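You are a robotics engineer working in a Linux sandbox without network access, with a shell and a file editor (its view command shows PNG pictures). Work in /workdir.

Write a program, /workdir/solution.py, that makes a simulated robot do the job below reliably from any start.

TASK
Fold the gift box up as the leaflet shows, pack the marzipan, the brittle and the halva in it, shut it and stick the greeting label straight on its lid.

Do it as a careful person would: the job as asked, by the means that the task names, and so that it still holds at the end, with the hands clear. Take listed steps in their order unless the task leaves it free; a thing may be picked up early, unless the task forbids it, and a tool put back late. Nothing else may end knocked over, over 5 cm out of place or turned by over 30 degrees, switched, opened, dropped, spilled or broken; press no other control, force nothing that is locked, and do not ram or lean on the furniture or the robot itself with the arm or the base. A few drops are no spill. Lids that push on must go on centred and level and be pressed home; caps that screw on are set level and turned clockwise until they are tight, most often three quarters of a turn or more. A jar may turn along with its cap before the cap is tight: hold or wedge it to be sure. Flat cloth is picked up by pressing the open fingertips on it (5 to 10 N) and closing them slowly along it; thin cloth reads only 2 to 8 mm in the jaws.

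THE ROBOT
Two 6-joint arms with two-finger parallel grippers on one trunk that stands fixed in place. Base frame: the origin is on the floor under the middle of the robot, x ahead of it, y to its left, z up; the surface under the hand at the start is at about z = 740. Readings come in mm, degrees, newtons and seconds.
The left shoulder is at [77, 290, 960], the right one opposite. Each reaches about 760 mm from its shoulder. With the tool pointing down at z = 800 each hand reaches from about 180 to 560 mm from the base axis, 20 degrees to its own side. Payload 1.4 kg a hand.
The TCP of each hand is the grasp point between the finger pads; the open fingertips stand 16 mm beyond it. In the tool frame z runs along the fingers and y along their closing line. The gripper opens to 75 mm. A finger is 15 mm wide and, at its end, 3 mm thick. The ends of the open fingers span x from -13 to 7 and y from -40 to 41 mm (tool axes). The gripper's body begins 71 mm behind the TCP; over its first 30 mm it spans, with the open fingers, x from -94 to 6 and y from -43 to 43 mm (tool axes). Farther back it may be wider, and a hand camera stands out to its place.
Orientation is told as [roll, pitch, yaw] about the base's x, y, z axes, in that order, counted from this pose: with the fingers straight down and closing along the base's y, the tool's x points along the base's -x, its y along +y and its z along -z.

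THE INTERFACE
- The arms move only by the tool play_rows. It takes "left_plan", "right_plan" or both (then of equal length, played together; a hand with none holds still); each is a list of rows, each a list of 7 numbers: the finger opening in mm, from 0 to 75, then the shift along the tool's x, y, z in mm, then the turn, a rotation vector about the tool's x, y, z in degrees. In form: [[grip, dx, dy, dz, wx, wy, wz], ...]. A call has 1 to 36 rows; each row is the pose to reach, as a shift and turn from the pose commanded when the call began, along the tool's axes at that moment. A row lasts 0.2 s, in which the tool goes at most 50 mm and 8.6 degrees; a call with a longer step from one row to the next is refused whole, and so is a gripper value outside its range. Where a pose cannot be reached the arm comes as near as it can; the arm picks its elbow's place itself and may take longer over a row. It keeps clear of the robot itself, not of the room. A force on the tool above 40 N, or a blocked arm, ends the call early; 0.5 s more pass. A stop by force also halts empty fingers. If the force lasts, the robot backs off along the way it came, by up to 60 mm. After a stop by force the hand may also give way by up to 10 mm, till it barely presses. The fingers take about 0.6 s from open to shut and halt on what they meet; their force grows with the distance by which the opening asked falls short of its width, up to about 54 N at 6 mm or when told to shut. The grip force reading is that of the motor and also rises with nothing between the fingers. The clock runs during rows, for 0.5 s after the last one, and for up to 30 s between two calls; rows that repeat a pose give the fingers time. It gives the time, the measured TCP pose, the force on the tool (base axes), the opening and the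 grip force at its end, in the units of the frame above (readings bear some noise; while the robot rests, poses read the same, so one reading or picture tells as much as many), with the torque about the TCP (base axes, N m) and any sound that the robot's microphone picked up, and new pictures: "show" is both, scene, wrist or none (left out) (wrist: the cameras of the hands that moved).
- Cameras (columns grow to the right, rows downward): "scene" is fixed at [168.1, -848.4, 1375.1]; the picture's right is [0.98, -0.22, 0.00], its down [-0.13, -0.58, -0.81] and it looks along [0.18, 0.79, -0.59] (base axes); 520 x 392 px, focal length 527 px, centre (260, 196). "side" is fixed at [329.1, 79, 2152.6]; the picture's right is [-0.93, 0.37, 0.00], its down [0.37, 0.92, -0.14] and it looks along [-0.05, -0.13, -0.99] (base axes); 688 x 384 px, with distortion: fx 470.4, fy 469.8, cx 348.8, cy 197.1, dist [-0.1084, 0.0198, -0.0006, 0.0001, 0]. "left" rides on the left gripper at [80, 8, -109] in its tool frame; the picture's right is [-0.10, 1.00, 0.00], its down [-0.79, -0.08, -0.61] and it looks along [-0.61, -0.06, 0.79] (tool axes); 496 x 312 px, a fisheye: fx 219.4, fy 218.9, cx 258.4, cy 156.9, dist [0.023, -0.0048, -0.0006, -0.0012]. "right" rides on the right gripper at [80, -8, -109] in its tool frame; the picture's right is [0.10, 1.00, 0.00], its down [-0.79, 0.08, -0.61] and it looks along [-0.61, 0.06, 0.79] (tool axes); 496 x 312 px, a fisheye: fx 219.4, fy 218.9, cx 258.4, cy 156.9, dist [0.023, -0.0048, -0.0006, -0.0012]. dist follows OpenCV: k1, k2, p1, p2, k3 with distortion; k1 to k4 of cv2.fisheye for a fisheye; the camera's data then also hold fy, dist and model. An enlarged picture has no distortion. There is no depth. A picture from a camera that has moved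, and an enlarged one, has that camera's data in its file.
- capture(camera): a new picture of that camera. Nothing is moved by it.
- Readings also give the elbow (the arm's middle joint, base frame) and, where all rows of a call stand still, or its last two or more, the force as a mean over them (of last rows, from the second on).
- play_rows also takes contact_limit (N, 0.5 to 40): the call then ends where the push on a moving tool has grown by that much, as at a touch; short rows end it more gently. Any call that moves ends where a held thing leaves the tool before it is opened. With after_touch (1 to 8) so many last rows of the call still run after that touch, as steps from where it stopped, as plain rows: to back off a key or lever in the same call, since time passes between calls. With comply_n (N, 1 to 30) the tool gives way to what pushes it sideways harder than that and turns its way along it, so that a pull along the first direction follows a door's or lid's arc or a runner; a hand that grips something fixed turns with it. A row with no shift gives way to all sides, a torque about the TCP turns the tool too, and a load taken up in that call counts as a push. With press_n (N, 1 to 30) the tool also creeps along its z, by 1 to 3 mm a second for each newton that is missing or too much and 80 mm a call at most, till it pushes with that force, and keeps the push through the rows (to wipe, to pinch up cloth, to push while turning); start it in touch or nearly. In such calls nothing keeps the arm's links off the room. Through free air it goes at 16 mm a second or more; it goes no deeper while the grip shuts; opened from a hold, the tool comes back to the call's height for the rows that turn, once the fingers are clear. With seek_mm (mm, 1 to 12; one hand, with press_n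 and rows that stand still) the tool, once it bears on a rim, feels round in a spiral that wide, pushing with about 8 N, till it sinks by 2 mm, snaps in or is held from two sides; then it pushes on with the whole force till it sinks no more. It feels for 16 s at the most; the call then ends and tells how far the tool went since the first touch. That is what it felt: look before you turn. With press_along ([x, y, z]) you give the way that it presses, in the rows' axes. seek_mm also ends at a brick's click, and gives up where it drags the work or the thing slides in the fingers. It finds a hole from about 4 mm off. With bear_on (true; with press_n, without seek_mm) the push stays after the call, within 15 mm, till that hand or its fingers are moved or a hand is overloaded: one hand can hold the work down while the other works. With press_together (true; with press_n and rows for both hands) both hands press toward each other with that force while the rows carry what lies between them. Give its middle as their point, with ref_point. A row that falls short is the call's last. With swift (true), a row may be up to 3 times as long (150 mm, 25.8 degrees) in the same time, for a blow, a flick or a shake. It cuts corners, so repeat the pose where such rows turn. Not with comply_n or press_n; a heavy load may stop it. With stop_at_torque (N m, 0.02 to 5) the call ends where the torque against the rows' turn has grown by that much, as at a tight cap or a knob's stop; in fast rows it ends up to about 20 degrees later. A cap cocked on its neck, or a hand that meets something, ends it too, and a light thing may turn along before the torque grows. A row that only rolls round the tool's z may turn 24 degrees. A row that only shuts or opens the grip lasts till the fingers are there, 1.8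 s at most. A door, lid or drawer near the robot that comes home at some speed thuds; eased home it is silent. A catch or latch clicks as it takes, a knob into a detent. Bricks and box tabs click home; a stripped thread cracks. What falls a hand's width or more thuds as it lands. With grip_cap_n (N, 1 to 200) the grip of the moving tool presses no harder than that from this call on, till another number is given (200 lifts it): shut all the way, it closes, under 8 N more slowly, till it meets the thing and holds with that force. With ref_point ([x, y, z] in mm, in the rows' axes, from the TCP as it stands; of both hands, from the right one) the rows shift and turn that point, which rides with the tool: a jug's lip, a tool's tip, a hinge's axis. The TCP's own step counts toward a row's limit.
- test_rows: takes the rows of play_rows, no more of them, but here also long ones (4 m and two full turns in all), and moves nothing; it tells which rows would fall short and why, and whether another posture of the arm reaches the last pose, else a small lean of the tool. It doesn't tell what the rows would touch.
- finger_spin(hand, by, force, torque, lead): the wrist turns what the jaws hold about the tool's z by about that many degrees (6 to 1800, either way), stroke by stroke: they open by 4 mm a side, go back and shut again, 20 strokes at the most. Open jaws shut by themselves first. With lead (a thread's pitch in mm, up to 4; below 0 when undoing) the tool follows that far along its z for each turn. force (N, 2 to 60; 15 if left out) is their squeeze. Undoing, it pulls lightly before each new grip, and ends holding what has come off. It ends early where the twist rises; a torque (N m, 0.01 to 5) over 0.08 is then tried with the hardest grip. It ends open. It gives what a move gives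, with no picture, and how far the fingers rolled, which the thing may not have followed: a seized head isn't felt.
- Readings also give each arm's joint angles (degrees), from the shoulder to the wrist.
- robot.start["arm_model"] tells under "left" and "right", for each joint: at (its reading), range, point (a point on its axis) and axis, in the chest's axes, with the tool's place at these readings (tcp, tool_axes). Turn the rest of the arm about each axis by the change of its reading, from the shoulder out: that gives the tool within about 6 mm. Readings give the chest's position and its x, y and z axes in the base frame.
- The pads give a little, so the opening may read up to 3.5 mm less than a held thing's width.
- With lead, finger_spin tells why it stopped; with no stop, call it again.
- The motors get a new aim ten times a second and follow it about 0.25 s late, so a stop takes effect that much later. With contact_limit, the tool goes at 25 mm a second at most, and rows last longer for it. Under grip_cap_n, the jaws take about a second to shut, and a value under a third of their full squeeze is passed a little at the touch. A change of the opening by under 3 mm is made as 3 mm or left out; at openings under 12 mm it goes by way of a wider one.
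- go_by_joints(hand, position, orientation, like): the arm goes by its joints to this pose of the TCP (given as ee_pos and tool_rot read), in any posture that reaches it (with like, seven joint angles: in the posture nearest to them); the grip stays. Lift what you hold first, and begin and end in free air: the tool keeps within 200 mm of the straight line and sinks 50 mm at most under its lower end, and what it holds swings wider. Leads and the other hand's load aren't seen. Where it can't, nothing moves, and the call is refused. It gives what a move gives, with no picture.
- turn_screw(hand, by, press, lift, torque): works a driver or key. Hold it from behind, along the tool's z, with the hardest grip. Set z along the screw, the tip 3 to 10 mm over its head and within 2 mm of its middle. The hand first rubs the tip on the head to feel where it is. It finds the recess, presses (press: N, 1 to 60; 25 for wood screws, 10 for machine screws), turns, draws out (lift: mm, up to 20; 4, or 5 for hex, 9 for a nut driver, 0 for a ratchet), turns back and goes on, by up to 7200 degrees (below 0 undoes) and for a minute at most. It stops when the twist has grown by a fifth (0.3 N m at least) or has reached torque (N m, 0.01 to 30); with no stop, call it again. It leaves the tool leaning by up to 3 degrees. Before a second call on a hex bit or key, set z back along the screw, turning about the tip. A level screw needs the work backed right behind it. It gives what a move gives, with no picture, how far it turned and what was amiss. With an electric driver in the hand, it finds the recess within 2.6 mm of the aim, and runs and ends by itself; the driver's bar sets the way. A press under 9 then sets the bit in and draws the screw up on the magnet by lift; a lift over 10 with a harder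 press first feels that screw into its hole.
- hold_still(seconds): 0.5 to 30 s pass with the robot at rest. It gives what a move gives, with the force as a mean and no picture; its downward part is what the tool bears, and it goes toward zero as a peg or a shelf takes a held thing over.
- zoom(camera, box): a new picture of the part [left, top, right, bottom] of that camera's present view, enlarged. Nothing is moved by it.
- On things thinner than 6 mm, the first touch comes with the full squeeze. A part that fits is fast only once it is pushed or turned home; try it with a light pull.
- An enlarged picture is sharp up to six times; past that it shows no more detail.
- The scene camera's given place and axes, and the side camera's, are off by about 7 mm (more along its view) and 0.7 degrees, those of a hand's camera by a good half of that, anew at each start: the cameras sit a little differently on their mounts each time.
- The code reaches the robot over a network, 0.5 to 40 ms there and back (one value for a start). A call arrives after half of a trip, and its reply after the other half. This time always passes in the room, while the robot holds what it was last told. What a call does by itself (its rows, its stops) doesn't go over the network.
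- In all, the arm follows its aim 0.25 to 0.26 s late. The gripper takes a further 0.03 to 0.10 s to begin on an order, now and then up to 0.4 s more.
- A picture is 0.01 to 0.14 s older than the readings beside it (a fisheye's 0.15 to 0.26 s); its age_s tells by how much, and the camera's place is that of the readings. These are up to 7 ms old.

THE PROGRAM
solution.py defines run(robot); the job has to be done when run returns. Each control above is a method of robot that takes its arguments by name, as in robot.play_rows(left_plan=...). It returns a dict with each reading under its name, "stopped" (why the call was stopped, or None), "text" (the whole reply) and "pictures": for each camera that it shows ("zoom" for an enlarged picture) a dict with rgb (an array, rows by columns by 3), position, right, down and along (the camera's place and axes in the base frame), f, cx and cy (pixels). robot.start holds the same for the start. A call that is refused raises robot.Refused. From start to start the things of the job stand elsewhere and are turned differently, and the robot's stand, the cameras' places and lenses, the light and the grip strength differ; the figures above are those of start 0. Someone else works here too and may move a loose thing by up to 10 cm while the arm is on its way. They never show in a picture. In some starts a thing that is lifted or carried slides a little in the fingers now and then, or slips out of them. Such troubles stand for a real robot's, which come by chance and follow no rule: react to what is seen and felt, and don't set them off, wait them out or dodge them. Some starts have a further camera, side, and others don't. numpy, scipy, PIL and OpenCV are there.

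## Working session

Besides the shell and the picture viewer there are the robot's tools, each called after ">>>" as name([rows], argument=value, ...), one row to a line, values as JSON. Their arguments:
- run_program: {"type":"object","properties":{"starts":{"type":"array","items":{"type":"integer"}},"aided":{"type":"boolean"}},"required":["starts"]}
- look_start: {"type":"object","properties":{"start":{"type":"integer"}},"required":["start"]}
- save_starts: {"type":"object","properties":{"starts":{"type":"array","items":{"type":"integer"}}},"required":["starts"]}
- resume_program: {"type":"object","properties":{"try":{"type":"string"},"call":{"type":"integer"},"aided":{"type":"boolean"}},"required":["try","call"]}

Start 0 reads:
t: 0.0
left_ee_pos: [302.9, 137.1, 986.8]
left_tool_rot: [-0.7, 0.3, -0.4]
left_wrist_force: [-0.9, -0.2, 0.0]
left_wrist_torque: [-0.01, 0.03, 0.01]
left_finger_gap: 75.0
left_grip_force: 0.1
left_joint angles: [29.3, 12.6, 0.0, 89.1, 78.2, 89.3, 28.9]
left_elbow: [128.1, 262.0, 1218.0]
right_ee_pos: [309.6, -118.4, 987.9]
right_tool_rot: [0.8, 0.2, 0.6]
right_wrist_force: [0.3, -0.2, 0.3]
right_wrist_torque: [0.0, -0.02, -0.01]
right_finger_gap: 75.0
right_grip_force: 0.1
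right_joint angles: [31.5, 16.0, 0.0, 84.5, 79.3, 89.3, 30.8]
right_elbow: [138.9, -251.9, 1214.2]
chest position: [-0.1, -0.1, 960.2]
chest axes: [[1.0, -0.0004, 0.0], [0.0004, 1.0, 0.0], [0.0, 0.0, 1.0]]
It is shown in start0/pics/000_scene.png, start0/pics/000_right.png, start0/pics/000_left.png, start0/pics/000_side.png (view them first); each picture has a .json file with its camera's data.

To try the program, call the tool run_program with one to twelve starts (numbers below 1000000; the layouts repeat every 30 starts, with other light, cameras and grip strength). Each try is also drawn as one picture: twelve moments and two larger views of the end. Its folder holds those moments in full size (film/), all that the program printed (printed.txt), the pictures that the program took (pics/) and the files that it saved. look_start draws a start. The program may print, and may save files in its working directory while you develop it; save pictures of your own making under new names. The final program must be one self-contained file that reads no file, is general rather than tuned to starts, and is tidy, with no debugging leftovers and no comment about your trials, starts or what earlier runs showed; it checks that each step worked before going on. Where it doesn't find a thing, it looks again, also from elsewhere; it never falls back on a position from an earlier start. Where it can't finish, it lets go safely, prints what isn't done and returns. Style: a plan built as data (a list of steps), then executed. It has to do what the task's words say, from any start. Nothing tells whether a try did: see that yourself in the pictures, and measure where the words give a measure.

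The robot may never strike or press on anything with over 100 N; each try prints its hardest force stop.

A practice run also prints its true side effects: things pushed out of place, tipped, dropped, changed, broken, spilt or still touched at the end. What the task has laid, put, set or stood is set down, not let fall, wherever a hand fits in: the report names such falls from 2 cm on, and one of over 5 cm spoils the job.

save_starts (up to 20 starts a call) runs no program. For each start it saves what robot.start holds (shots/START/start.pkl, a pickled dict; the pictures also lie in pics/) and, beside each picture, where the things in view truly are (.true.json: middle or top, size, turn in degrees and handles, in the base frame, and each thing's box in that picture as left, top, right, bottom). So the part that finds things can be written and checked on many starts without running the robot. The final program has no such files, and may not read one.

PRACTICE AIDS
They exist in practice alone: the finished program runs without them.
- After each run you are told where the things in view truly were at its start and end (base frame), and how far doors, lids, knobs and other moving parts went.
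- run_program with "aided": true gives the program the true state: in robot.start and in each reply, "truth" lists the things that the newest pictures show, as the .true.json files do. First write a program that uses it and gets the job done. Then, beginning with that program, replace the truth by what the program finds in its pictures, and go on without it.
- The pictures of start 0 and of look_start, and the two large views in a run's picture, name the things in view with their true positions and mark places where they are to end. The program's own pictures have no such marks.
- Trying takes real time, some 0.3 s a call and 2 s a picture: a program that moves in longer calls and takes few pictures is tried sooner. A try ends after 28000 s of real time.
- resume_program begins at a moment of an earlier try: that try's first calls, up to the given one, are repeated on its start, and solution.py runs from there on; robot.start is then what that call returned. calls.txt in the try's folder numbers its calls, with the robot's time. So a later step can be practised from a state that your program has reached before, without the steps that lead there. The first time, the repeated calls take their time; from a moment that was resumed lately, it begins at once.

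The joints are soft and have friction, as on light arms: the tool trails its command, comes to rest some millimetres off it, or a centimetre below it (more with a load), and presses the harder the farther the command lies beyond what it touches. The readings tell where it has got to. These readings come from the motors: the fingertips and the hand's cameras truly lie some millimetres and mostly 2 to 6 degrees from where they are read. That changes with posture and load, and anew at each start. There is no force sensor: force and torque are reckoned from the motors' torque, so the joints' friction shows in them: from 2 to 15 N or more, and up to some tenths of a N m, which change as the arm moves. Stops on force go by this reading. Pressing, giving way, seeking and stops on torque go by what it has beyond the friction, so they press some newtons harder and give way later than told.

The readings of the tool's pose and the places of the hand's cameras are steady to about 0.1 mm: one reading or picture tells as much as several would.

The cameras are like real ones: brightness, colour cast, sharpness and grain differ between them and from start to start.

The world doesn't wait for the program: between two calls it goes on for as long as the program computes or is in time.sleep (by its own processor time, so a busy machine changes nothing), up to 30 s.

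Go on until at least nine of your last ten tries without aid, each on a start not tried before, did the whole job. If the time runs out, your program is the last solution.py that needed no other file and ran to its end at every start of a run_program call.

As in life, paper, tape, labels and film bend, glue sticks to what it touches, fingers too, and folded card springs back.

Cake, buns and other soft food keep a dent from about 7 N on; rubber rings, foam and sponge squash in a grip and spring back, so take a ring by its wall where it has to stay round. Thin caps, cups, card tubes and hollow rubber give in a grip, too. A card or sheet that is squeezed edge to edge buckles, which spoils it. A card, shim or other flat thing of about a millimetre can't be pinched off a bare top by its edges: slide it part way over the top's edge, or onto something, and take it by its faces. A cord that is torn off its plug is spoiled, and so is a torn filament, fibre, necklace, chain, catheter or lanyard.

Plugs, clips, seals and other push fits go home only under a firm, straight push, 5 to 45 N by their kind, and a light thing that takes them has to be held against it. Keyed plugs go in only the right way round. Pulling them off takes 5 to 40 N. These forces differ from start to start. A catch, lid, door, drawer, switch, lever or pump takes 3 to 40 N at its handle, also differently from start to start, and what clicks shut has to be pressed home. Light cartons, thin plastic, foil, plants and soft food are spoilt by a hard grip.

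```bash
cd /workdir; ls -laR . | head -60; nproc; free -g; python3 -V; pip list 2>/dev/null | head -50
```

```text
.:
total 16
drwxr-xr-x  4 agent agent 4096 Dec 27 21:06 .
drwxr-xr-x 22 root  root  4096 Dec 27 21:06 ..
drwxr-xr-x  2 agent agent 4096 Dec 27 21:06 pics
drwxr-xr-x  3 agent agent 4096 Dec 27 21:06 start0

./pics:
total 8
drwxr-xr-x 2 agent agent 4096 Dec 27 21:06 .
drwxr-xr-x 4 agent agent 4096 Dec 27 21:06 ..

./start0:
total 12
drwxr-xr-x 3 agent agent 4096 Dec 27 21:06 .
drwxr-xr-x 4 agent agent 4096 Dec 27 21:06 ..
drwxr-xr-x 2 agent agent 4096 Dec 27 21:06 pics

./start0/pics:
total 1252
drwxr-xr-x 2 agent agent   4096 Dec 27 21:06 .
drwxr-xr-x 3 agent agent   4096 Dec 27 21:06 ..
-rw-r--r-- 1 agent agent    274 Jan  1  1970 000_left.json
-rw-r--r-- 1 agent agent 262149 Jan  1  1970 000_left.png
-rw-r--r-- 1 agent agent    273 Jan  1  1970 000_right.json
-rw-r--r-- 1 agent agent 245951 Jan  1  1970 000_right.png
-rw-r--r-- 1 agent agent    196 Jan  1  1970 000_scene.json
-rw-r--r-- 1 agent agent 322768 Jan  1  1970 000_scene.png
-rw-r--r-- 1 agent agent    273 Jan  1  1970 000_side.json
-rw-r--r-- 1 agent agent 417245 Jan  1  1970 000_side.png
2
               total        used        free      shared  buff/cache   available
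Mem:               3           0           3           0           0           3
Swap:              0           0           0
Python 3.13.15
```

View /workdir/start0/pics/000_scene.png

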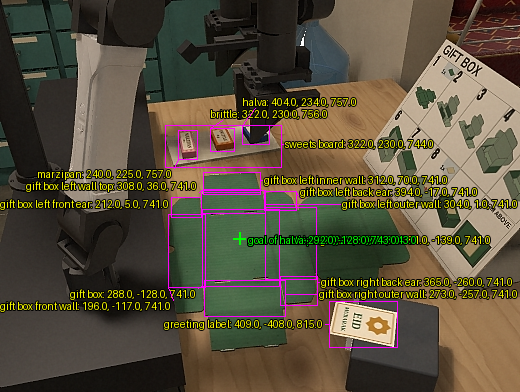

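View /workdir/start0/pics/000_right.png

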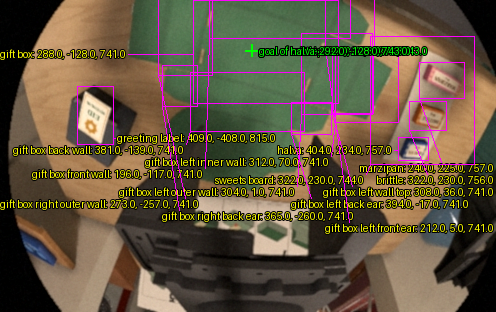

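View /workdir/start0/pics/000_left.png

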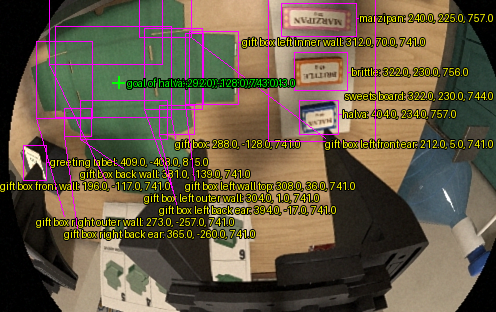

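View /workdir/start0/pics/000_side.png

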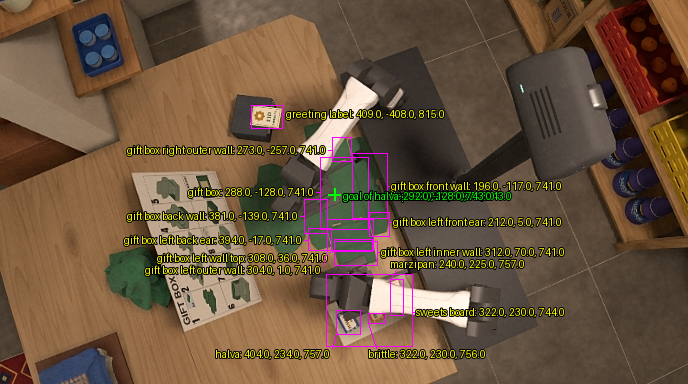

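>>> save_starts(starts=[0,1,2,3,4,5,6,7,8,9,10,11,12,13,14,15,16,17,18,19])

```text
shots/0: start.pkl, pics/000_scene.true.json, pics/000_right.true.json, pics/000_left.true.json, pics/000_side.true.json
shots/1: start.pkl, pics/000_scene.true.json, pics/000_right.true.json, pics/000_left.true.json, pics/000_side.true.json
shots/2: start.pkl, pics/000_scene.true.json, pics/000_right.true.json, pics/000_left.true.json, pics/000_side.true.json
shots/3: start.pkl, pics/000_scene.true.json, pics/000_right.true.json, pics/000_left.true.json, pics/000_side.true.json
shots/4: start.pkl, pics/000_scene.true.json, pics/000_right.true.json, pics/000_left.true.json, pics/000_side.true.json
shots/5: start.pkl, pics/000_scene.true.json, pics/000_right.true.json, pics/000_left.true.json, pics/000_side.true.json
shots/6: start.pkl, pics/000_scene.true.json, pics/000_right.true.json, pics/000_left.true.json, pics/000_side.true.json
shots/7: start.pkl, pics/000_scene.true.json, pics/000_right.true.json, pics/000_left.true.json, pics/000_side.true.json
shots/8: start.pkl, pics/000_scene.true.json, pics/000_right.true.json, pics/000_left.true.json, pics/000_side.true.json
shots/9: start.pkl, pics/000_scene.true.json, pics/000_right.true.json, pics/000_left.true.json, pics/000_side.true.json
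shots/10: start.pkl, pics/000_scene.true.json, pics/000_right.true.json, pics/000_left.true.json, pics/000_side.true.json
shots/11: start.pkl, pics/000_scene.true.json, pics/000_right.true.json, pics/000_left.true.json, pics/000_side.true.json
shots/12: start.pkl, pics/000_scene.true.json, pics/000_right.true.json, pics/000_left.true.json, pics/000_side.true.json
shots/13: start.pkl, pics/000_scene.true.json, pics/000_right.true.json, pics/000_left.true.json, pics/000_side.true.json
shots/14: start.pkl, pics/000_scene.true.json, pics/000_right.true.json, pics/000_left.true.json, pics/000_side.true.json
shots/15: start.pkl, pics/000_scene.true.json, pics/000_right.true.json, pics/000_left.true.json, pics/000_side.true.json
shots/16: start.pkl, pics/000_scene.true.json, pics/000_right.true.json, pics/000_left.true.json, pics/000_side.true.json
shots/17: start.pkl, pics/000_scene.true.json, pics/000_right.true.json, pics/000_left.true.json, pics/000_side.true.json
shots/18: start.pkl, pics/000_scene.true.json, pics/000_right.true.json, pics/000_left.true.json, pics/000_side.true.json
shots/19: start.pkl, pics/000_scene.true.json, pics/000_right.true.json, pics/000_left.true.json, pics/000_side.true.json
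```

```bash
cd /workdir; cat start0/pics/*.json; python3 -c "
import numpy, scipy, cv2, PIL; print(numpy.__version__, scipy.__version__, cv2.__version__, PIL.__version__)
try:
    import matplotlib; print('mpl')
except Exception as e: print(e)
try:
    import mujoco; print('mujoco')
except Exception as e: print(e)
"
```

```text
{"position": [223.4, 145.7, 1096.4], "right": [0.1055, 0.9944, -0.0134], "down": [0.7895, -0.0756, 0.6091], "along": [0.6046, -0.0747, -0.793], "f": 219.4, "cx": 258.4, "cy": 156.9, "fy": 218.9, "dist": [0.023, -0.0048, -0.0006, -0.0012], "model": "fisheye", "age_s": 0.221}{"position": [230.6, -128.3, 1097.1], "right": [-0.1077, 0.9941, 0.0128], "down": [0.7882, 0.0775, 0.6105], "along": [0.606, 0.0758, -0.7919], "f": 219.4, "cx": 258.4, "cy": 156.9, "fy": 218.9, "dist": [0.023, -0.0048, -0.0006, -0.0012], "model": "fisheye", "age_s": 0.209}{"position": [168.1, -848.4, 1375.1], "right": [0.9757, -0.2191, 0.0], "down": [-0.1294, -0.5763, -0.8069], "along": [0.1768, 0.7873, -0.5907], "f": 526.6, "cx": 260.0, "cy": 196.0, "age_s": 0.02}{"position": [329.1, 79.0, 2152.6], "right": [-0.9281, 0.3725, 0.0], "down": [0.3688, 0.919, -0.1395], "along": [-0.0519, -0.1294, -0.9902], "f": 470.4, "cx": 348.8, "cy": 197.1, "fy": 469.8, "dist": [-0.1084, 0.0198, -0.0006, 0.0001, 0], "model": "radial", "age_s": 0.049}2.3.5 1.16.1 4.12.0 12.3.0
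No module named 'matplotlib'
mujoco
```

```bash
cd /workdir; ls shots/0 shots/0/pics; python3 -c "
import json
for c in ['scene','side','left','right']:
    d=json.load(open(f'shots/0/pics/000_{c}.true.json'))
    print(c, type(d))
    for t in (d if isinstance(d,list) else d.items()): print('  ',t)
"
python3 -c "
import pickle
d=pickle.load(open('shots/0/start.pkl','rb'))
for k,v in d.items():
    if k=='pictures':
        for c,p in v.items(): print(c,{a:(b if a!='rgb' else b.shape) for a,b in p.items()})
    else: print(k,':',v)
"
```

```text
shots/0:
pics
start.pkl

shots/0/pics:
000_left.json
000_left.png
000_left.true.json
000_right.json
000_right.png
000_right.true.json
000_scene.json
000_scene.png
000_scene.true.json
000_side.json
000_side.png
000_side.true.json
scene <class 'dict'>
   ('time_s', 0.0)
   ('things', [{'name': 'gift box', 'centre': [288.0, -128.0, 741.0], 'size': [196.0, 123.0, 3.0], 'yaw': -97.0, 'tilt': 0, 'foot_top_z': [740.0, 743.0], 'box': [202, 209, 279, 286]}, {'name': 'marzipan', 'centre': [240.0, 225.0, 757.0], 'size': [100.0, 32.0, 18.0], 'yaw': -91.0, 'tilt': 0, 'foot_top_z': [748.0, 766.0], 'box': [178, 130, 197, 159]}, {'name': 'gift box inside', 'top': [292.0, -128.0, 743.0], 'size': [152.0, 96.0], 'yaw': -97.0}, {'name': 'brittle', 'centre': [322.0, 230.0, 756.0], 'size': [75.0, 42.0, 17.0], 'yaw': -87.0, 'tilt': 0, 'foot_top_z': [748.0, 765.0], 'box': [210, 128, 234, 151]}, {'name': 'halva', 'centre': [404.0, 234.0, 757.0], 'size': [60.0, 46.0, 18.0], 'yaw': -83.0, 'tilt': 0, 'foot_top_z': [748.0, 766.0], 'box': [242, 125, 269, 144]}, {'name': 'greeting label', 'centre': [409.0, -408.0, 815.0], 'size': [60.0, 85.0, 0.0], 'yaw': -119.0, 'tilt': 0, 'foot_top_z': [814.0, 816.0], 'box': [329, 301, 397, 347]}, {'name': 'gift box left inner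 wall', 'centre': [312.0, 70.0, 741.0], 'handles': [[315.0, 93.0, 741.0]], 'moves': 'turns', 'axis': [0.99, -0.12, 0.0], 'pivot': [308.0, 39.0, 741.0], 'now': 0.0, 'shut_open': [90.0, 0.0], 'box': [203, 172, 260, 192]}, {'name': 'gift box back wall', 'centre': [381.0, -139.0, 741.0], 'moves': 'turns', 'axis': [-0.12, -0.99, 0.0], 'pivot': [349.0, -135.0, 741.0], 'now': -0.0, 'shut_open': [90.0, 0.0], 'box': [265, 207, 316, 279]}, {'name': 'sweets board', 'centre': [322.0, 230.0, 744.0], 'size': [130.0, 250.0, 8.0], 'yaw': -87.0, 'tilt': 0, 'foot_top_z': [740.0, 748.0], 'box': [165, 125, 281, 167]}, {'name': 'gift box left wall top', 'centre': [308.0, 36.0, 741.0], 'moves': 'turns', 'axis': [0.99, -0.12, 0.0], 'pivot': [308.0, 32.0, 741.0], 'now': 0.0, 'shut_open': [90.0, 0.0], 'box': [203, 189, 260, 194]}, {'name': 'gift box front wall', 'centre': [196.0, -117.0, 741.0], 'moves': 'turns', 'axis': [0.12, 0.99, 0.0], 'pivot': [227.0, -121.0, 741.0], 'now': 0.0, 'shut_open': [90.0, 0.0], 'box': [168, 214, 205, 287]}, {'name': 'gift box left outer wall', 'centre': [304.0, 1.0, 741.0], 'moves': 'turns', 'axis': [0.99, -0.12, 0.0], 'pivot': [300.0, -30.0, 741.0], 'now': 0.0, 'shut_open': [90.0, 0.0], 'box': [201, 190, 265, 213]}, {'name': 'gift box left back ear', 'centre': [394.0, -17.0, 741.0], 'handles': [[393.0, 5.0, 741.0]], 'moves': 'turns', 'axis': [0.99, -0.12, 0.0], 'pivot': [393.0, -45.0, 741.0], 'now': 0.0, 'shut_open': [90.0, 0.0], 'box': [264, 191, 296, 210]}, {'name': 'gift box right outer wall', 'centre': [273.0, -257.0, 741.0], 'moves': 'turns', 'axis': [-0.99, 0.12, 0.0], 'pivot': [276.0, -226.0, 741.0], 'now': 0.0, 'shut_open': [90.0, 0.0], 'box': [204, 280, 285, 316]}, {'name': 'gift box right back ear', 'centre': [365.0, -260.0, 741.0], 'handles': [[358.0,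 -282.0, 741.0]], 'moves': 'turns', 'axis': [-0.99, 0.12, 0.0], 'pivot': [370.0, -233.0, 741.0], 'now': 0.0, 'shut_open': [90.0, 0.0], 'box': [280, 276, 317, 305]}, {'name': 'gift box left front ear', 'centre': [212.0, 5.0, 741.0], 'handles': [[218.0, 26.0, 741.0]], 'moves': 'turns', 'axis': [0.99, -0.12, 0.0], 'pivot': [207.0, -23.0, 741.0], 'now': -0.0, 'shut_open': [90.0, 0.0], 'box': [171, 197, 201, 217]}])
side <class 'dict'>
   ('time_s', 0.0)
   ('things', [{'name': 'gift box', 'centre': [288.0, -128.0, 741.0], 'size': [196.0, 123.0, 3.0], 'yaw': -97.0, 'tilt': 0, 'foot_top_z': [740.0, 743.0], 'box': [320, 157, 368, 229]}, {'name': 'marzipan', 'centre': [240.0, 225.0, 757.0], 'size': [100.0, 32.0, 18.0], 'yaw': -91.0, 'tilt': 0, 'foot_top_z': [748.0, 766.0], 'box': [390, 279, 403, 315]}, {'name': 'gift box inside', 'top': [292.0, -128.0, 743.0], 'size': [152.0, 96.0], 'yaw': -97.0}, {'name': 'brittle', 'centre': [322.0, 230.0, 756.0], 'size': [75.0, 42.0, 17.0], 'yaw': -87.0, 'tilt': 0, 'foot_top_z': [748.0, 765.0], 'box': [368, 313, 385, 323]}, {'name': 'halva', 'centre': [404.0, 234.0, 757.0], 'size': [60.0, 46.0, 18.0], 'yaw': -83.0, 'tilt': 0, 'foot_top_z': [748.0, 766.0], 'box': [336, 310, 360, 334]}, {'name': 'greeting label', 'centre': [409.0, -408.0, 815.0], 'size': [60.0, 85.0, 0.0], 'yaw': -119.0, 'tilt': 0, 'foot_top_z': [814.0, 816.0], 'box': [251, 105, 282, 128]}, {'name': 'gift box left inner wall', 'centre': [312.0, 70.0, 741.0], 'handles': [[315.0, 93.0, 741.0]], 'moves': 'turns', 'axis': [0.99, -0.12, 0.0], 'pivot': [308.0, 39.0, 741.0], 'now': 0.0, 'shut_open': [90.0, 0.0], 'box': [334, 241, 377, 265]}, {'name': 'gift box back wall', 'centre': [381.0, -139.0, 741.0], 'moves': 'turns', 'axis': [-0.12, -0.99, 0.0], 'pivot': [349.0, -135.0, 741.0],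 'now': -0.0, 'shut_open': [90.0, 0.0], 'box': [304, 199, 327, 233]}, {'name': 'sweets board', 'centre': [322.0, 230.0, 744.0], 'size': [130.0, 250.0, 8.0], 'yaw': -87.0, 'tilt': 0, 'foot_top_z': [740.0, 748.0], 'box': [326, 274, 412, 346]}, {'name': 'gift box left wall top', 'centre': [308.0, 36.0, 741.0], 'moves': 'turns', 'axis': [0.99, -0.12, 0.0], 'pivot': [308.0, 32.0, 741.0], 'now': 0.0, 'shut_open': [90.0, 0.0], 'box': [334, 239, 372, 251]}, {'name': 'gift box front wall', 'centre': [196.0, -117.0, 741.0], 'moves': 'turns', 'axis': [0.12, 0.99, 0.0], 'pivot': [227.0, -121.0, 741.0], 'now': 0.0, 'shut_open': [90.0, 0.0], 'box': [352, 153, 387, 218]}, {'name': 'gift box left outer wall', 'centre': [304.0, 1.0, 741.0], 'moves': 'turns', 'axis': [0.99, -0.12, 0.0], 'pivot': [300.0, -30.0, 741.0], 'now': 0.0, 'shut_open': [90.0, 0.0], 'box': [327, 219, 373, 250]}, {'name': 'gift box left back ear', 'centre': [394.0, -17.0, 741.0], 'handles': [[393.0, 5.0, 741.0]], 'moves': 'turns', 'axis': [0.99, -0.12, 0.0], 'pivot': [393.0, -45.0, 741.0], 'now': 0.0, 'shut_open': [90.0, 0.0], 'box': [308, 228, 331, 250]}, {'name': 'gift box right outer wall', 'centre': [273.0, -257.0, 741.0], 'moves': 'turns', 'axis': [-0.99, 0.12, 0.0], 'pivot': [276.0, -226.0, 741.0], 'now': 0.0, 'shut_open': [90.0, 0.0], 'box': [332, 137, 351, 161]}, {'name': 'gift box right back ear', 'centre': [365.0, -260.0, 741.0], 'handles': [[358.0, -282.0, 741.0]], 'moves': 'turns', 'axis': [-0.99, 0.12, 0.0], 'pivot': [370.0, -233.0, 741.0], 'now': 0.0, 'shut_open': [90.0, 0.0]}, {'name': 'gift box left front ear', 'centre': [212.0, 5.0, 741.0], 'handles': [[218.0, 26.0, 741.0]], 'moves': 'turns', 'axis': [0.99, -0.12, 0.0], 'pivot': [207.0, -23.0, 741.0], 'now': -0.0, 'shut_open': [90.0, 0.0], 'box': [369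, 212, 389, 236]}])
left <class 'dict'>
   ('time_s', 0.0)
   ('things', [{'name': 'gift box', 'centre': [288.0, -128.0, 741.0], 'size': [196.0, 123.0, 3.0], 'yaw': -97.0, 'tilt': 0, 'foot_top_z': [740.0, 743.0], 'box': [55, 26, 171, 117]}, {'name': 'marzipan', 'centre': [240.0, 225.0, 757.0], 'size': [100.0, 32.0, 18.0], 'yaw': -91.0, 'tilt': 0, 'foot_top_z': [748.0, 766.0], 'box': [281, 3, 356, 36]}, {'name': 'gift box inside', 'top': [292.0, -128.0, 743.0], 'size': [152.0, 96.0], 'yaw': -97.0}, {'name': 'brittle', 'centre': [322.0, 230.0, 756.0], 'size': [75.0, 42.0, 17.0], 'yaw': -87.0, 'tilt': 0, 'foot_top_z': [748.0, 765.0], 'box': [294, 52, 347, 90]}, {'name': 'halva', 'centre': [404.0, 234.0, 757.0], 'size': [60.0, 46.0, 18.0], 'yaw': -83.0, 'tilt': 0, 'foot_top_z': [748.0, 766.0], 'box': [299, 100, 338, 134]}, {'name': 'greeting label', 'centre': [409.0, -408.0, 815.0], 'size': [60.0, 85.0, 0.0], 'yaw': -119.0, 'tilt': 0, 'foot_top_z': [814.0, 816.0], 'box': [23, 145, 46, 180]}, {'name': 'gift box left inner wall', 'centre': [312.0, 70.0, 741.0], 'handles': [[315.0, 93.0, 741.0]], 'moves': 'turns', 'axis': [0.99, -0.12, 0.0], 'pivot': [308.0, 39.0, 741.0], 'now': 0.0, 'shut_open': [90.0, 0.0], 'box': [189, 31, 238, 104]}, {'name': 'gift box back wall', 'centre': [381.0, -139.0, 741.0], 'moves': 'turns', 'axis': [-0.12, -0.99, 0.0], 'pivot': [349.0, -135.0, 741.0], 'now': -0.0, 'shut_open': [90.0, 0.0], 'box': [80, 100, 167, 139]}, {'name': 'sweets board', 'centre': [322.0, 230.0, 744.0], 'size': [130.0, 250.0, 8.0], 'yaw': -87.0, 'tilt': 0, 'foot_top_z': [740.0, 748.0], 'box': [268, -18, 375, 141]}, {'name': 'gift box left wall top', 'centre': [308.0, 36.0, 741.0], 'moves': 'turns', 'axis': [0.99, -0.12, 0.0], 'pivot': [308.0, 32.0, 741.0], 'now': 0.0, 'shut_open':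 [90.0, 0.0], 'box': [185, 33, 203, 104]}, {'name': 'gift box front wall', 'centre': [196.0, -117.0, 741.0], 'moves': 'turns', 'axis': [0.12, 0.99, 0.0], 'pivot': [227.0, -121.0, 741.0], 'now': 0.0, 'shut_open': [90.0, 0.0], 'box': [49, -11, 162, 64]}, {'name': 'gift box left outer wall', 'centre': [304.0, 1.0, 741.0], 'moves': 'turns', 'axis': [0.99, -0.12, 0.0], 'pivot': [300.0, -30.0, 741.0], 'now': 0.0, 'shut_open': [90.0, 0.0], 'box': [144, 28, 202, 109]}, {'name': 'gift box left back ear', 'centre': [394.0, -17.0, 741.0], 'handles': [[393.0, 5.0, 741.0]], 'moves': 'turns', 'axis': [0.99, -0.12, 0.0], 'pivot': [393.0, -45.0, 741.0], 'now': 0.0, 'shut_open': [90.0, 0.0], 'box': [159, 105, 194, 134]}, {'name': 'gift box right outer wall', 'centre': [273.0, -257.0, 741.0], 'moves': 'turns', 'axis': [-0.99, 0.12, 0.0], 'pivot': [276.0, -226.0, 741.0], 'now': 0.0, 'shut_open': [90.0, 0.0], 'box': [36, 41, 92, 118]}, {'name': 'gift box right back ear', 'centre': [365.0, -260.0, 741.0], 'handles': [[358.0, -282.0, 741.0]], 'moves': 'turns', 'axis': [-0.99, 0.12, 0.0], 'pivot': [370.0, -233.0, 741.0], 'now': 0.0, 'shut_open': [90.0, 0.0], 'box': [64, 108, 91, 136]}, {'name': 'gift box left front ear', 'centre': [212.0, 5.0, 741.0], 'handles': [[218.0, 26.0, 741.0]], 'moves': 'turns', 'axis': [0.99, -0.12, 0.0], 'pivot': [207.0, -23.0, 741.0], 'now': -0.0, 'shut_open': [90.0, 0.0], 'box': [139, -9, 191, 37]}])
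right <class 'dict'>
   ('time_s', 0.0)
   ('things', [{'name': 'gift box', 'centre': [288.0, -128.0, 741.0], 'size': [196.0, 123.0, 3.0], 'yaw': -97.0, 'tilt': 0, 'foot_top_z': [740.0, 743.0], 'box': [193, 0, 338, 103]}, {'name': 'marzipan', 'centre': [240.0, 225.0, 757.0], 'size': [100.0, 32.0, 18.0], 'yaw': -91.0, 'tilt': 0, 'foot_top_z': [748.0, 766.0], 'box': [419, 62, 464, 98]}, {'name': 'gift box inside', 'top': [292.0, -128.0, 743.0], 'size': [152.0, 96.0], 'yaw': -97.0}, {'name': 'brittle', 'centre': [322.0, 230.0, 756.0], 'size': [75.0, 42.0, 17.0], 'yaw': -87.0, 'tilt': 0, 'foot_top_z': [748.0, 765.0], 'box': [409, 101, 446, 130]}, {'name': 'halva', 'centre': [404.0, 234.0, 757.0], 'size': [60.0, 46.0, 18.0], 'yaw': -83.0, 'tilt': 0, 'foot_top_z': [748.0, 766.0], 'box': [398, 137, 428, 160]}, {'name': 'greeting label', 'centre': [409.0, -408.0, 815.0], 'size': [60.0, 85.0, 0.0], 'yaw': -119.0, 'tilt': 0, 'foot_top_z': [814.0, 816.0], 'box': [77, 86, 113, 144]}, {'name': 'gift box left inner wall', 'centre': [312.0, 70.0, 741.0], 'handles': [[315.0, 93.0, 741.0]], 'moves': 'turns', 'axis': [0.99, -0.12, 0.0], 'pivot': [308.0, 39.0, 741.0], 'now': 0.0, 'shut_open': [90.0, 0.0], 'box': [335, 50, 398, 122]}, {'name': 'gift box back wall', 'centre': [381.0, -139.0, 741.0], 'moves': 'turns', 'axis': [-0.12, -0.99, 0.0], 'pivot': [349.0, -135.0, 741.0], 'now': -0.0, 'shut_open': [90.0, 0.0], 'box': [190, 72, 304, 131]}, {'name': 'sweets board', 'centre': [322.0, 230.0, 744.0], 'size': [130.0, 250.0, 8.0], 'yaw': -87.0, 'tilt': 0, 'foot_top_z': [740.0, 748.0], 'box': [370, 36, 474, 164]}, {'name': 'gift box left wall top', 'centre': [308.0, 36.0, 741.0], 'moves': 'turns', 'axis': [0.99, -0.12, 0.0], 'pivot': [308.0, 32.0, 741.0], 'now': 0.0, 'shut_open': [90.0, 0.0],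 'box': [332, 48, 373, 113]}, {'name': 'gift box front wall', 'centre': [196.0, -117.0, 741.0], 'moves': 'turns', 'axis': [0.12, 0.99, 0.0], 'pivot': [227.0, -121.0, 741.0], 'now': 0.0, 'shut_open': [90.0, 0.0], 'box': [209, -36, 350, 38]}, {'name': 'gift box left outer wall', 'centre': [304.0, 1.0, 741.0], 'moves': 'turns', 'axis': [0.99, -0.12, 0.0], 'pivot': [300.0, -30.0, 741.0], 'now': 0.0, 'shut_open': [90.0, 0.0], 'box': [301, 33, 372, 114]}, {'name': 'gift box left back ear', 'centre': [394.0, -17.0, 741.0], 'handles': [[393.0, 5.0, 741.0]], 'moves': 'turns', 'axis': [0.99, -0.12, 0.0], 'pivot': [393.0, -45.0, 741.0], 'now': 0.0, 'shut_open': [90.0, 0.0], 'box': [291, 102, 331, 134]}, {'name': 'gift box right outer wall', 'centre': [273.0, -257.0, 741.0], 'moves': 'turns', 'axis': [-0.99, 0.12, 0.0], 'pivot': [276.0, -226.0, 741.0], 'now': 0.0, 'shut_open': [90.0, 0.0], 'box': [158, -11, 212, 75]}, {'name': 'gift box right back ear', 'centre': [365.0, -260.0, 741.0], 'handles': [[358.0, -282.0, 741.0]], 'moves': 'turns', 'axis': [-0.99, 0.12, 0.0], 'pivot': [370.0, -233.0, 741.0], 'now': 0.0, 'shut_open': [90.0, 0.0], 'box': [162, 65, 197, 106]}, {'name': 'gift box left front ear', 'centre': [212.0, 5.0, 741.0], 'handles': [[218.0, 26.0, 741.0]], 'moves': 'turns', 'axis': [0.99, -0.12, 0.0], 'pivot': [207.0, -23.0, 741.0], 'now': -0.0, 'shut_open': [90.0, 0.0], 'box': [325, -1, 374, 48]}])
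stopped : None
text : t: 0.0
left_ee_pos: [302.9, 137.1, 986.8]
left_tool_rot: [-0.7, 0.3, -0.4]
left_wrist_force: [-0.9, -0.2, 0.0]
left_wrist_torque: [-0.01, 0.03, 0.01]
left_finger_gap: 75.0
left_grip_force: 0.1
left_joint angles: [29.3, 12.6, 0.0, 89.1, 78.2, 89.3, 28.9]
left_elbow: [128.1, 262.0, 1218.0]
right_ee_pos: [309.6, -118.4, 987.9]
right_tool_rot: [0.8, 0.2, 0.6]
right_wrist_force: [0.3, -0.2, 0.3]
right_wrist_torque: [0.0, -0.02, -0.01]
right_finger_gap: 75.0
right_grip_force: 0.1
right_joint angles: [31.5, 16.0, 0.0, 84.5, 79.3, 89.3, 30.8]
right_elbow: [138.9, -251.9, 1214.2]
chest position: [-0.1, -0.1, 960.2]
chest axes: [[1.0, -0.0004, 0.0], [0.0004, 1.0, 0.0], [0.0, 0.0, 1.0]]
t : 0.0
left_ee_pos : [302.9, 137.1, 986.8]
left_tool_rot : [-0.7, 0.3, -0.4]
left_wrist_force : [-0.9, -0.2, 0.0]
left_wrist_torque : [-0.01, 0.03, 0.01]
left_finger_gap : 75.0
left_grip_force : 0.1
left_joint angles : [29.3, 12.6, 0.0, 89.1, 78.2, 89.3, 28.9]
left_elbow : [128.1, 262.0, 1218.0]
right_ee_pos : [309.6, -118.4, 987.9]
right_tool_rot : [0.8, 0.2, 0.6]
right_wrist_force : [0.3, -0.2, 0.3]
right_wrist_torque : [0.0, -0.02, -0.01]
right_finger_gap : 75.0
right_grip_force : 0.1
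right_joint angles : [31.5, 16.0, 0.0, 84.5, 79.3, 89.3, 30.8]
right_elbow : [138.9, -251.9, 1214.2]
chest position : [-0.1, -0.1, 960.2]
chest axes : [[1.0, -0.0004, 0.0], [0.0004, 1.0, 0.0], [0.0, 0.0, 1.0]]
scene {'position': array([ 168.1, -848.4, 1375.1]), 'right': array([ 0.9757, -0.2191,  0.    ]), 'down': array([-0.1294, -0.5763, -0.8069]), 'along': array([ 0.1768,  0.7873, -0.5907]), 'f': 526.6, 'cx': 260.0, 'cy': 196.0, 'age_s': 0.02, 'rgb': (392, 520, 3)}
right {'position': array([ 230.6, -128.3, 1097.1]), 'right': array([-0.1077,  0.9941,  0.0128]), 'down': array([0.7882, 0.0775, 0.6105]), 'along': array([ 0.606 ,  0.0758, -0.7919]), 'f': 219.4, 'cx': 258.4, 'cy': 156.9, 'fy': 218.9, 'dist': array([ 0.023 , -0.0048, -0.0006, -0.0012]), 'model': 'fisheye', 'age_s': 0.209, 'rgb': (312, 496, 3)}
left {'position': array([ 223.4,  145.7, 1096.4]), 'right': array([ 0.1055,  0.9944, -0.0134]), 'down': array([ 0.7895, -0.0756,  0.6091]), 'along': array([ 0.6046, -0.0747, -0.793 ]), 'f': 219.4, 'cx': 258.4, 'cy': 156.9, 'fy': 218.9, 'dist': array([ 0.023 , -0.0048, -0.0006, -0.0012]), 'model': 'fisheye', 'age_s': 0.221, 'rgb': (312, 496, 3)}
side {'position': array([ 329.1,   79. , 2152.6]), 'right': array([-0.9281,  0.3725,  0.    ]), 'down': array([ 0.3688,  0.919 , -0.1395]), 'along': array([-0.0519, -0.1294, -0.9902]), 'f': 470.4, 'cx': 348.8, 'cy': 197.1, 'fy': 469.8, 'dist': array([-1.084e-01,  1.980e-02, -6.000e-04,  1.000e-04,  0.000e+00]), 'model': 'radial', 'age_s': 0.049, 'rgb': (384, 688, 3)}
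arm_model : {'left': {'at': [29.26, 12.61, 0.0, 89.08, 78.25, 89.27, 28.88], 'range': [[-148.0, 173.0], [-88.0, 118.0], [0.0, 0.0], [2.0, 175.0], [-88.0, 88.0], [2.0, 178.0], [-118.0, 118.0]], 'point': [[60.0, 300.0, -40.9], [77.4, 290.2, 0.0], [77.4, 290.2, 0.0], [127.7, 262.0, 257.6], [347.6, 138.8, 266.8], [382.2, 119.5, 192.8], [347.5, 138.4, 157.5]], 'axis': [[0.0, 0.0, -1.0], [0.4887, 0.8724, 0.0], [0.0, 0.0, 0.0], [0.4887, 0.8724, 0.0], [0.4887, 0.8724, 0.0], [0.8724, -0.4887, 0.0011], [0.0053, 0.0117, 0.9999]], 'slides': [False, False, False, False, False, False, False], 'tcp': [302.8, 137.2, 26.7], 'tool_axes': [[-1.0, 0.0067, 0.0052], [0.0066, 0.9999, -0.0117], [-0.0053, -0.0117, -0.9999]]}, 'right': {'at': [31.47, 15.97, 0.0, 84.52, 79.26, 89.26, 30.81], 'range': [[-148.0, 173.0], [-88.0, 118.0], [0.0, 0.0], [2.0, 175.0], [-88.0, 88.0], [2.0, 178.0], [-118.0, 118.0]], 'point': [[60.0, -300.0, -40.9], [77.0, -289.5, 0.0], [77.0, -289.5, 0.0], [139.0, -251.6, 253.8], [353.8, -120.2, 268.2], [387.8, -99.4, 194.4], [354.0, -119.6, 158.9]], 'axis': [[0.0, 0.0, 1.0], [-0.522, 0.8529, 0.0], [0.0, 0.0, 0.0], [-0.522, 0.8529, 0.0], [-0.522, 0.8529, 0.0], [-0.8529, -0.522, -0.0045], [-0.0029, 0.0134, -0.9999]], 'slides': [False, False, False, False, False, False, False], 'tcp': [309.6, -118.3, 28.1], 'tool_axes': [[-0.9999, -0.0115, 0.0028], [-0.0115, 0.9998, 0.0134], [-0.0029, 0.0134, -0.9999]]}}
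```

>>> save_starts(starts=[20,21,22,23,24,25,26,27,28,29])

```text
shots/20: start.pkl, pics/000_scene.true.json, pics/000_right.true.json, pics/000_left.true.json, pics/000_side.true.json
shots/21: start.pkl, pics/000_scene.true.json, pics/000_right.true.json, pics/000_left.true.json, pics/000_side.true.json
shots/22: start.pkl, pics/000_scene.true.json, pics/000_right.true.json, pics/000_left.true.json, pics/000_side.true.json
shots/23: start.pkl, pics/000_scene.true.json, pics/000_right.true.json, pics/000_left.true.json, pics/000_side.true.json
shots/24: start.pkl, pics/000_scene.true.json, pics/000_right.true.json, pics/000_left.true.json, pics/000_side.true.json
shots/25: start.pkl, pics/000_scene.true.json, pics/000_right.true.json, pics/000_left.true.json, pics/000_side.true.json
shots/26: start.pkl, pics/000_scene.true.json, pics/000_right.true.json, pics/000_left.true.json, pics/000_side.true.json
shots/27: start.pkl, pics/000_scene.true.json, pics/000_right.true.json, pics/000_left.true.json, pics/000_side.true.json
shots/28: start.pkl, pics/000_scene.true.json, pics/000_right.true.json, pics/000_left.true.json, pics/000_side.true.json
shots/29: start.pkl, pics/000_scene.true.json, pics/000_right.true.json, pics/000_left.true.json, pics/000_side.true.json
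```

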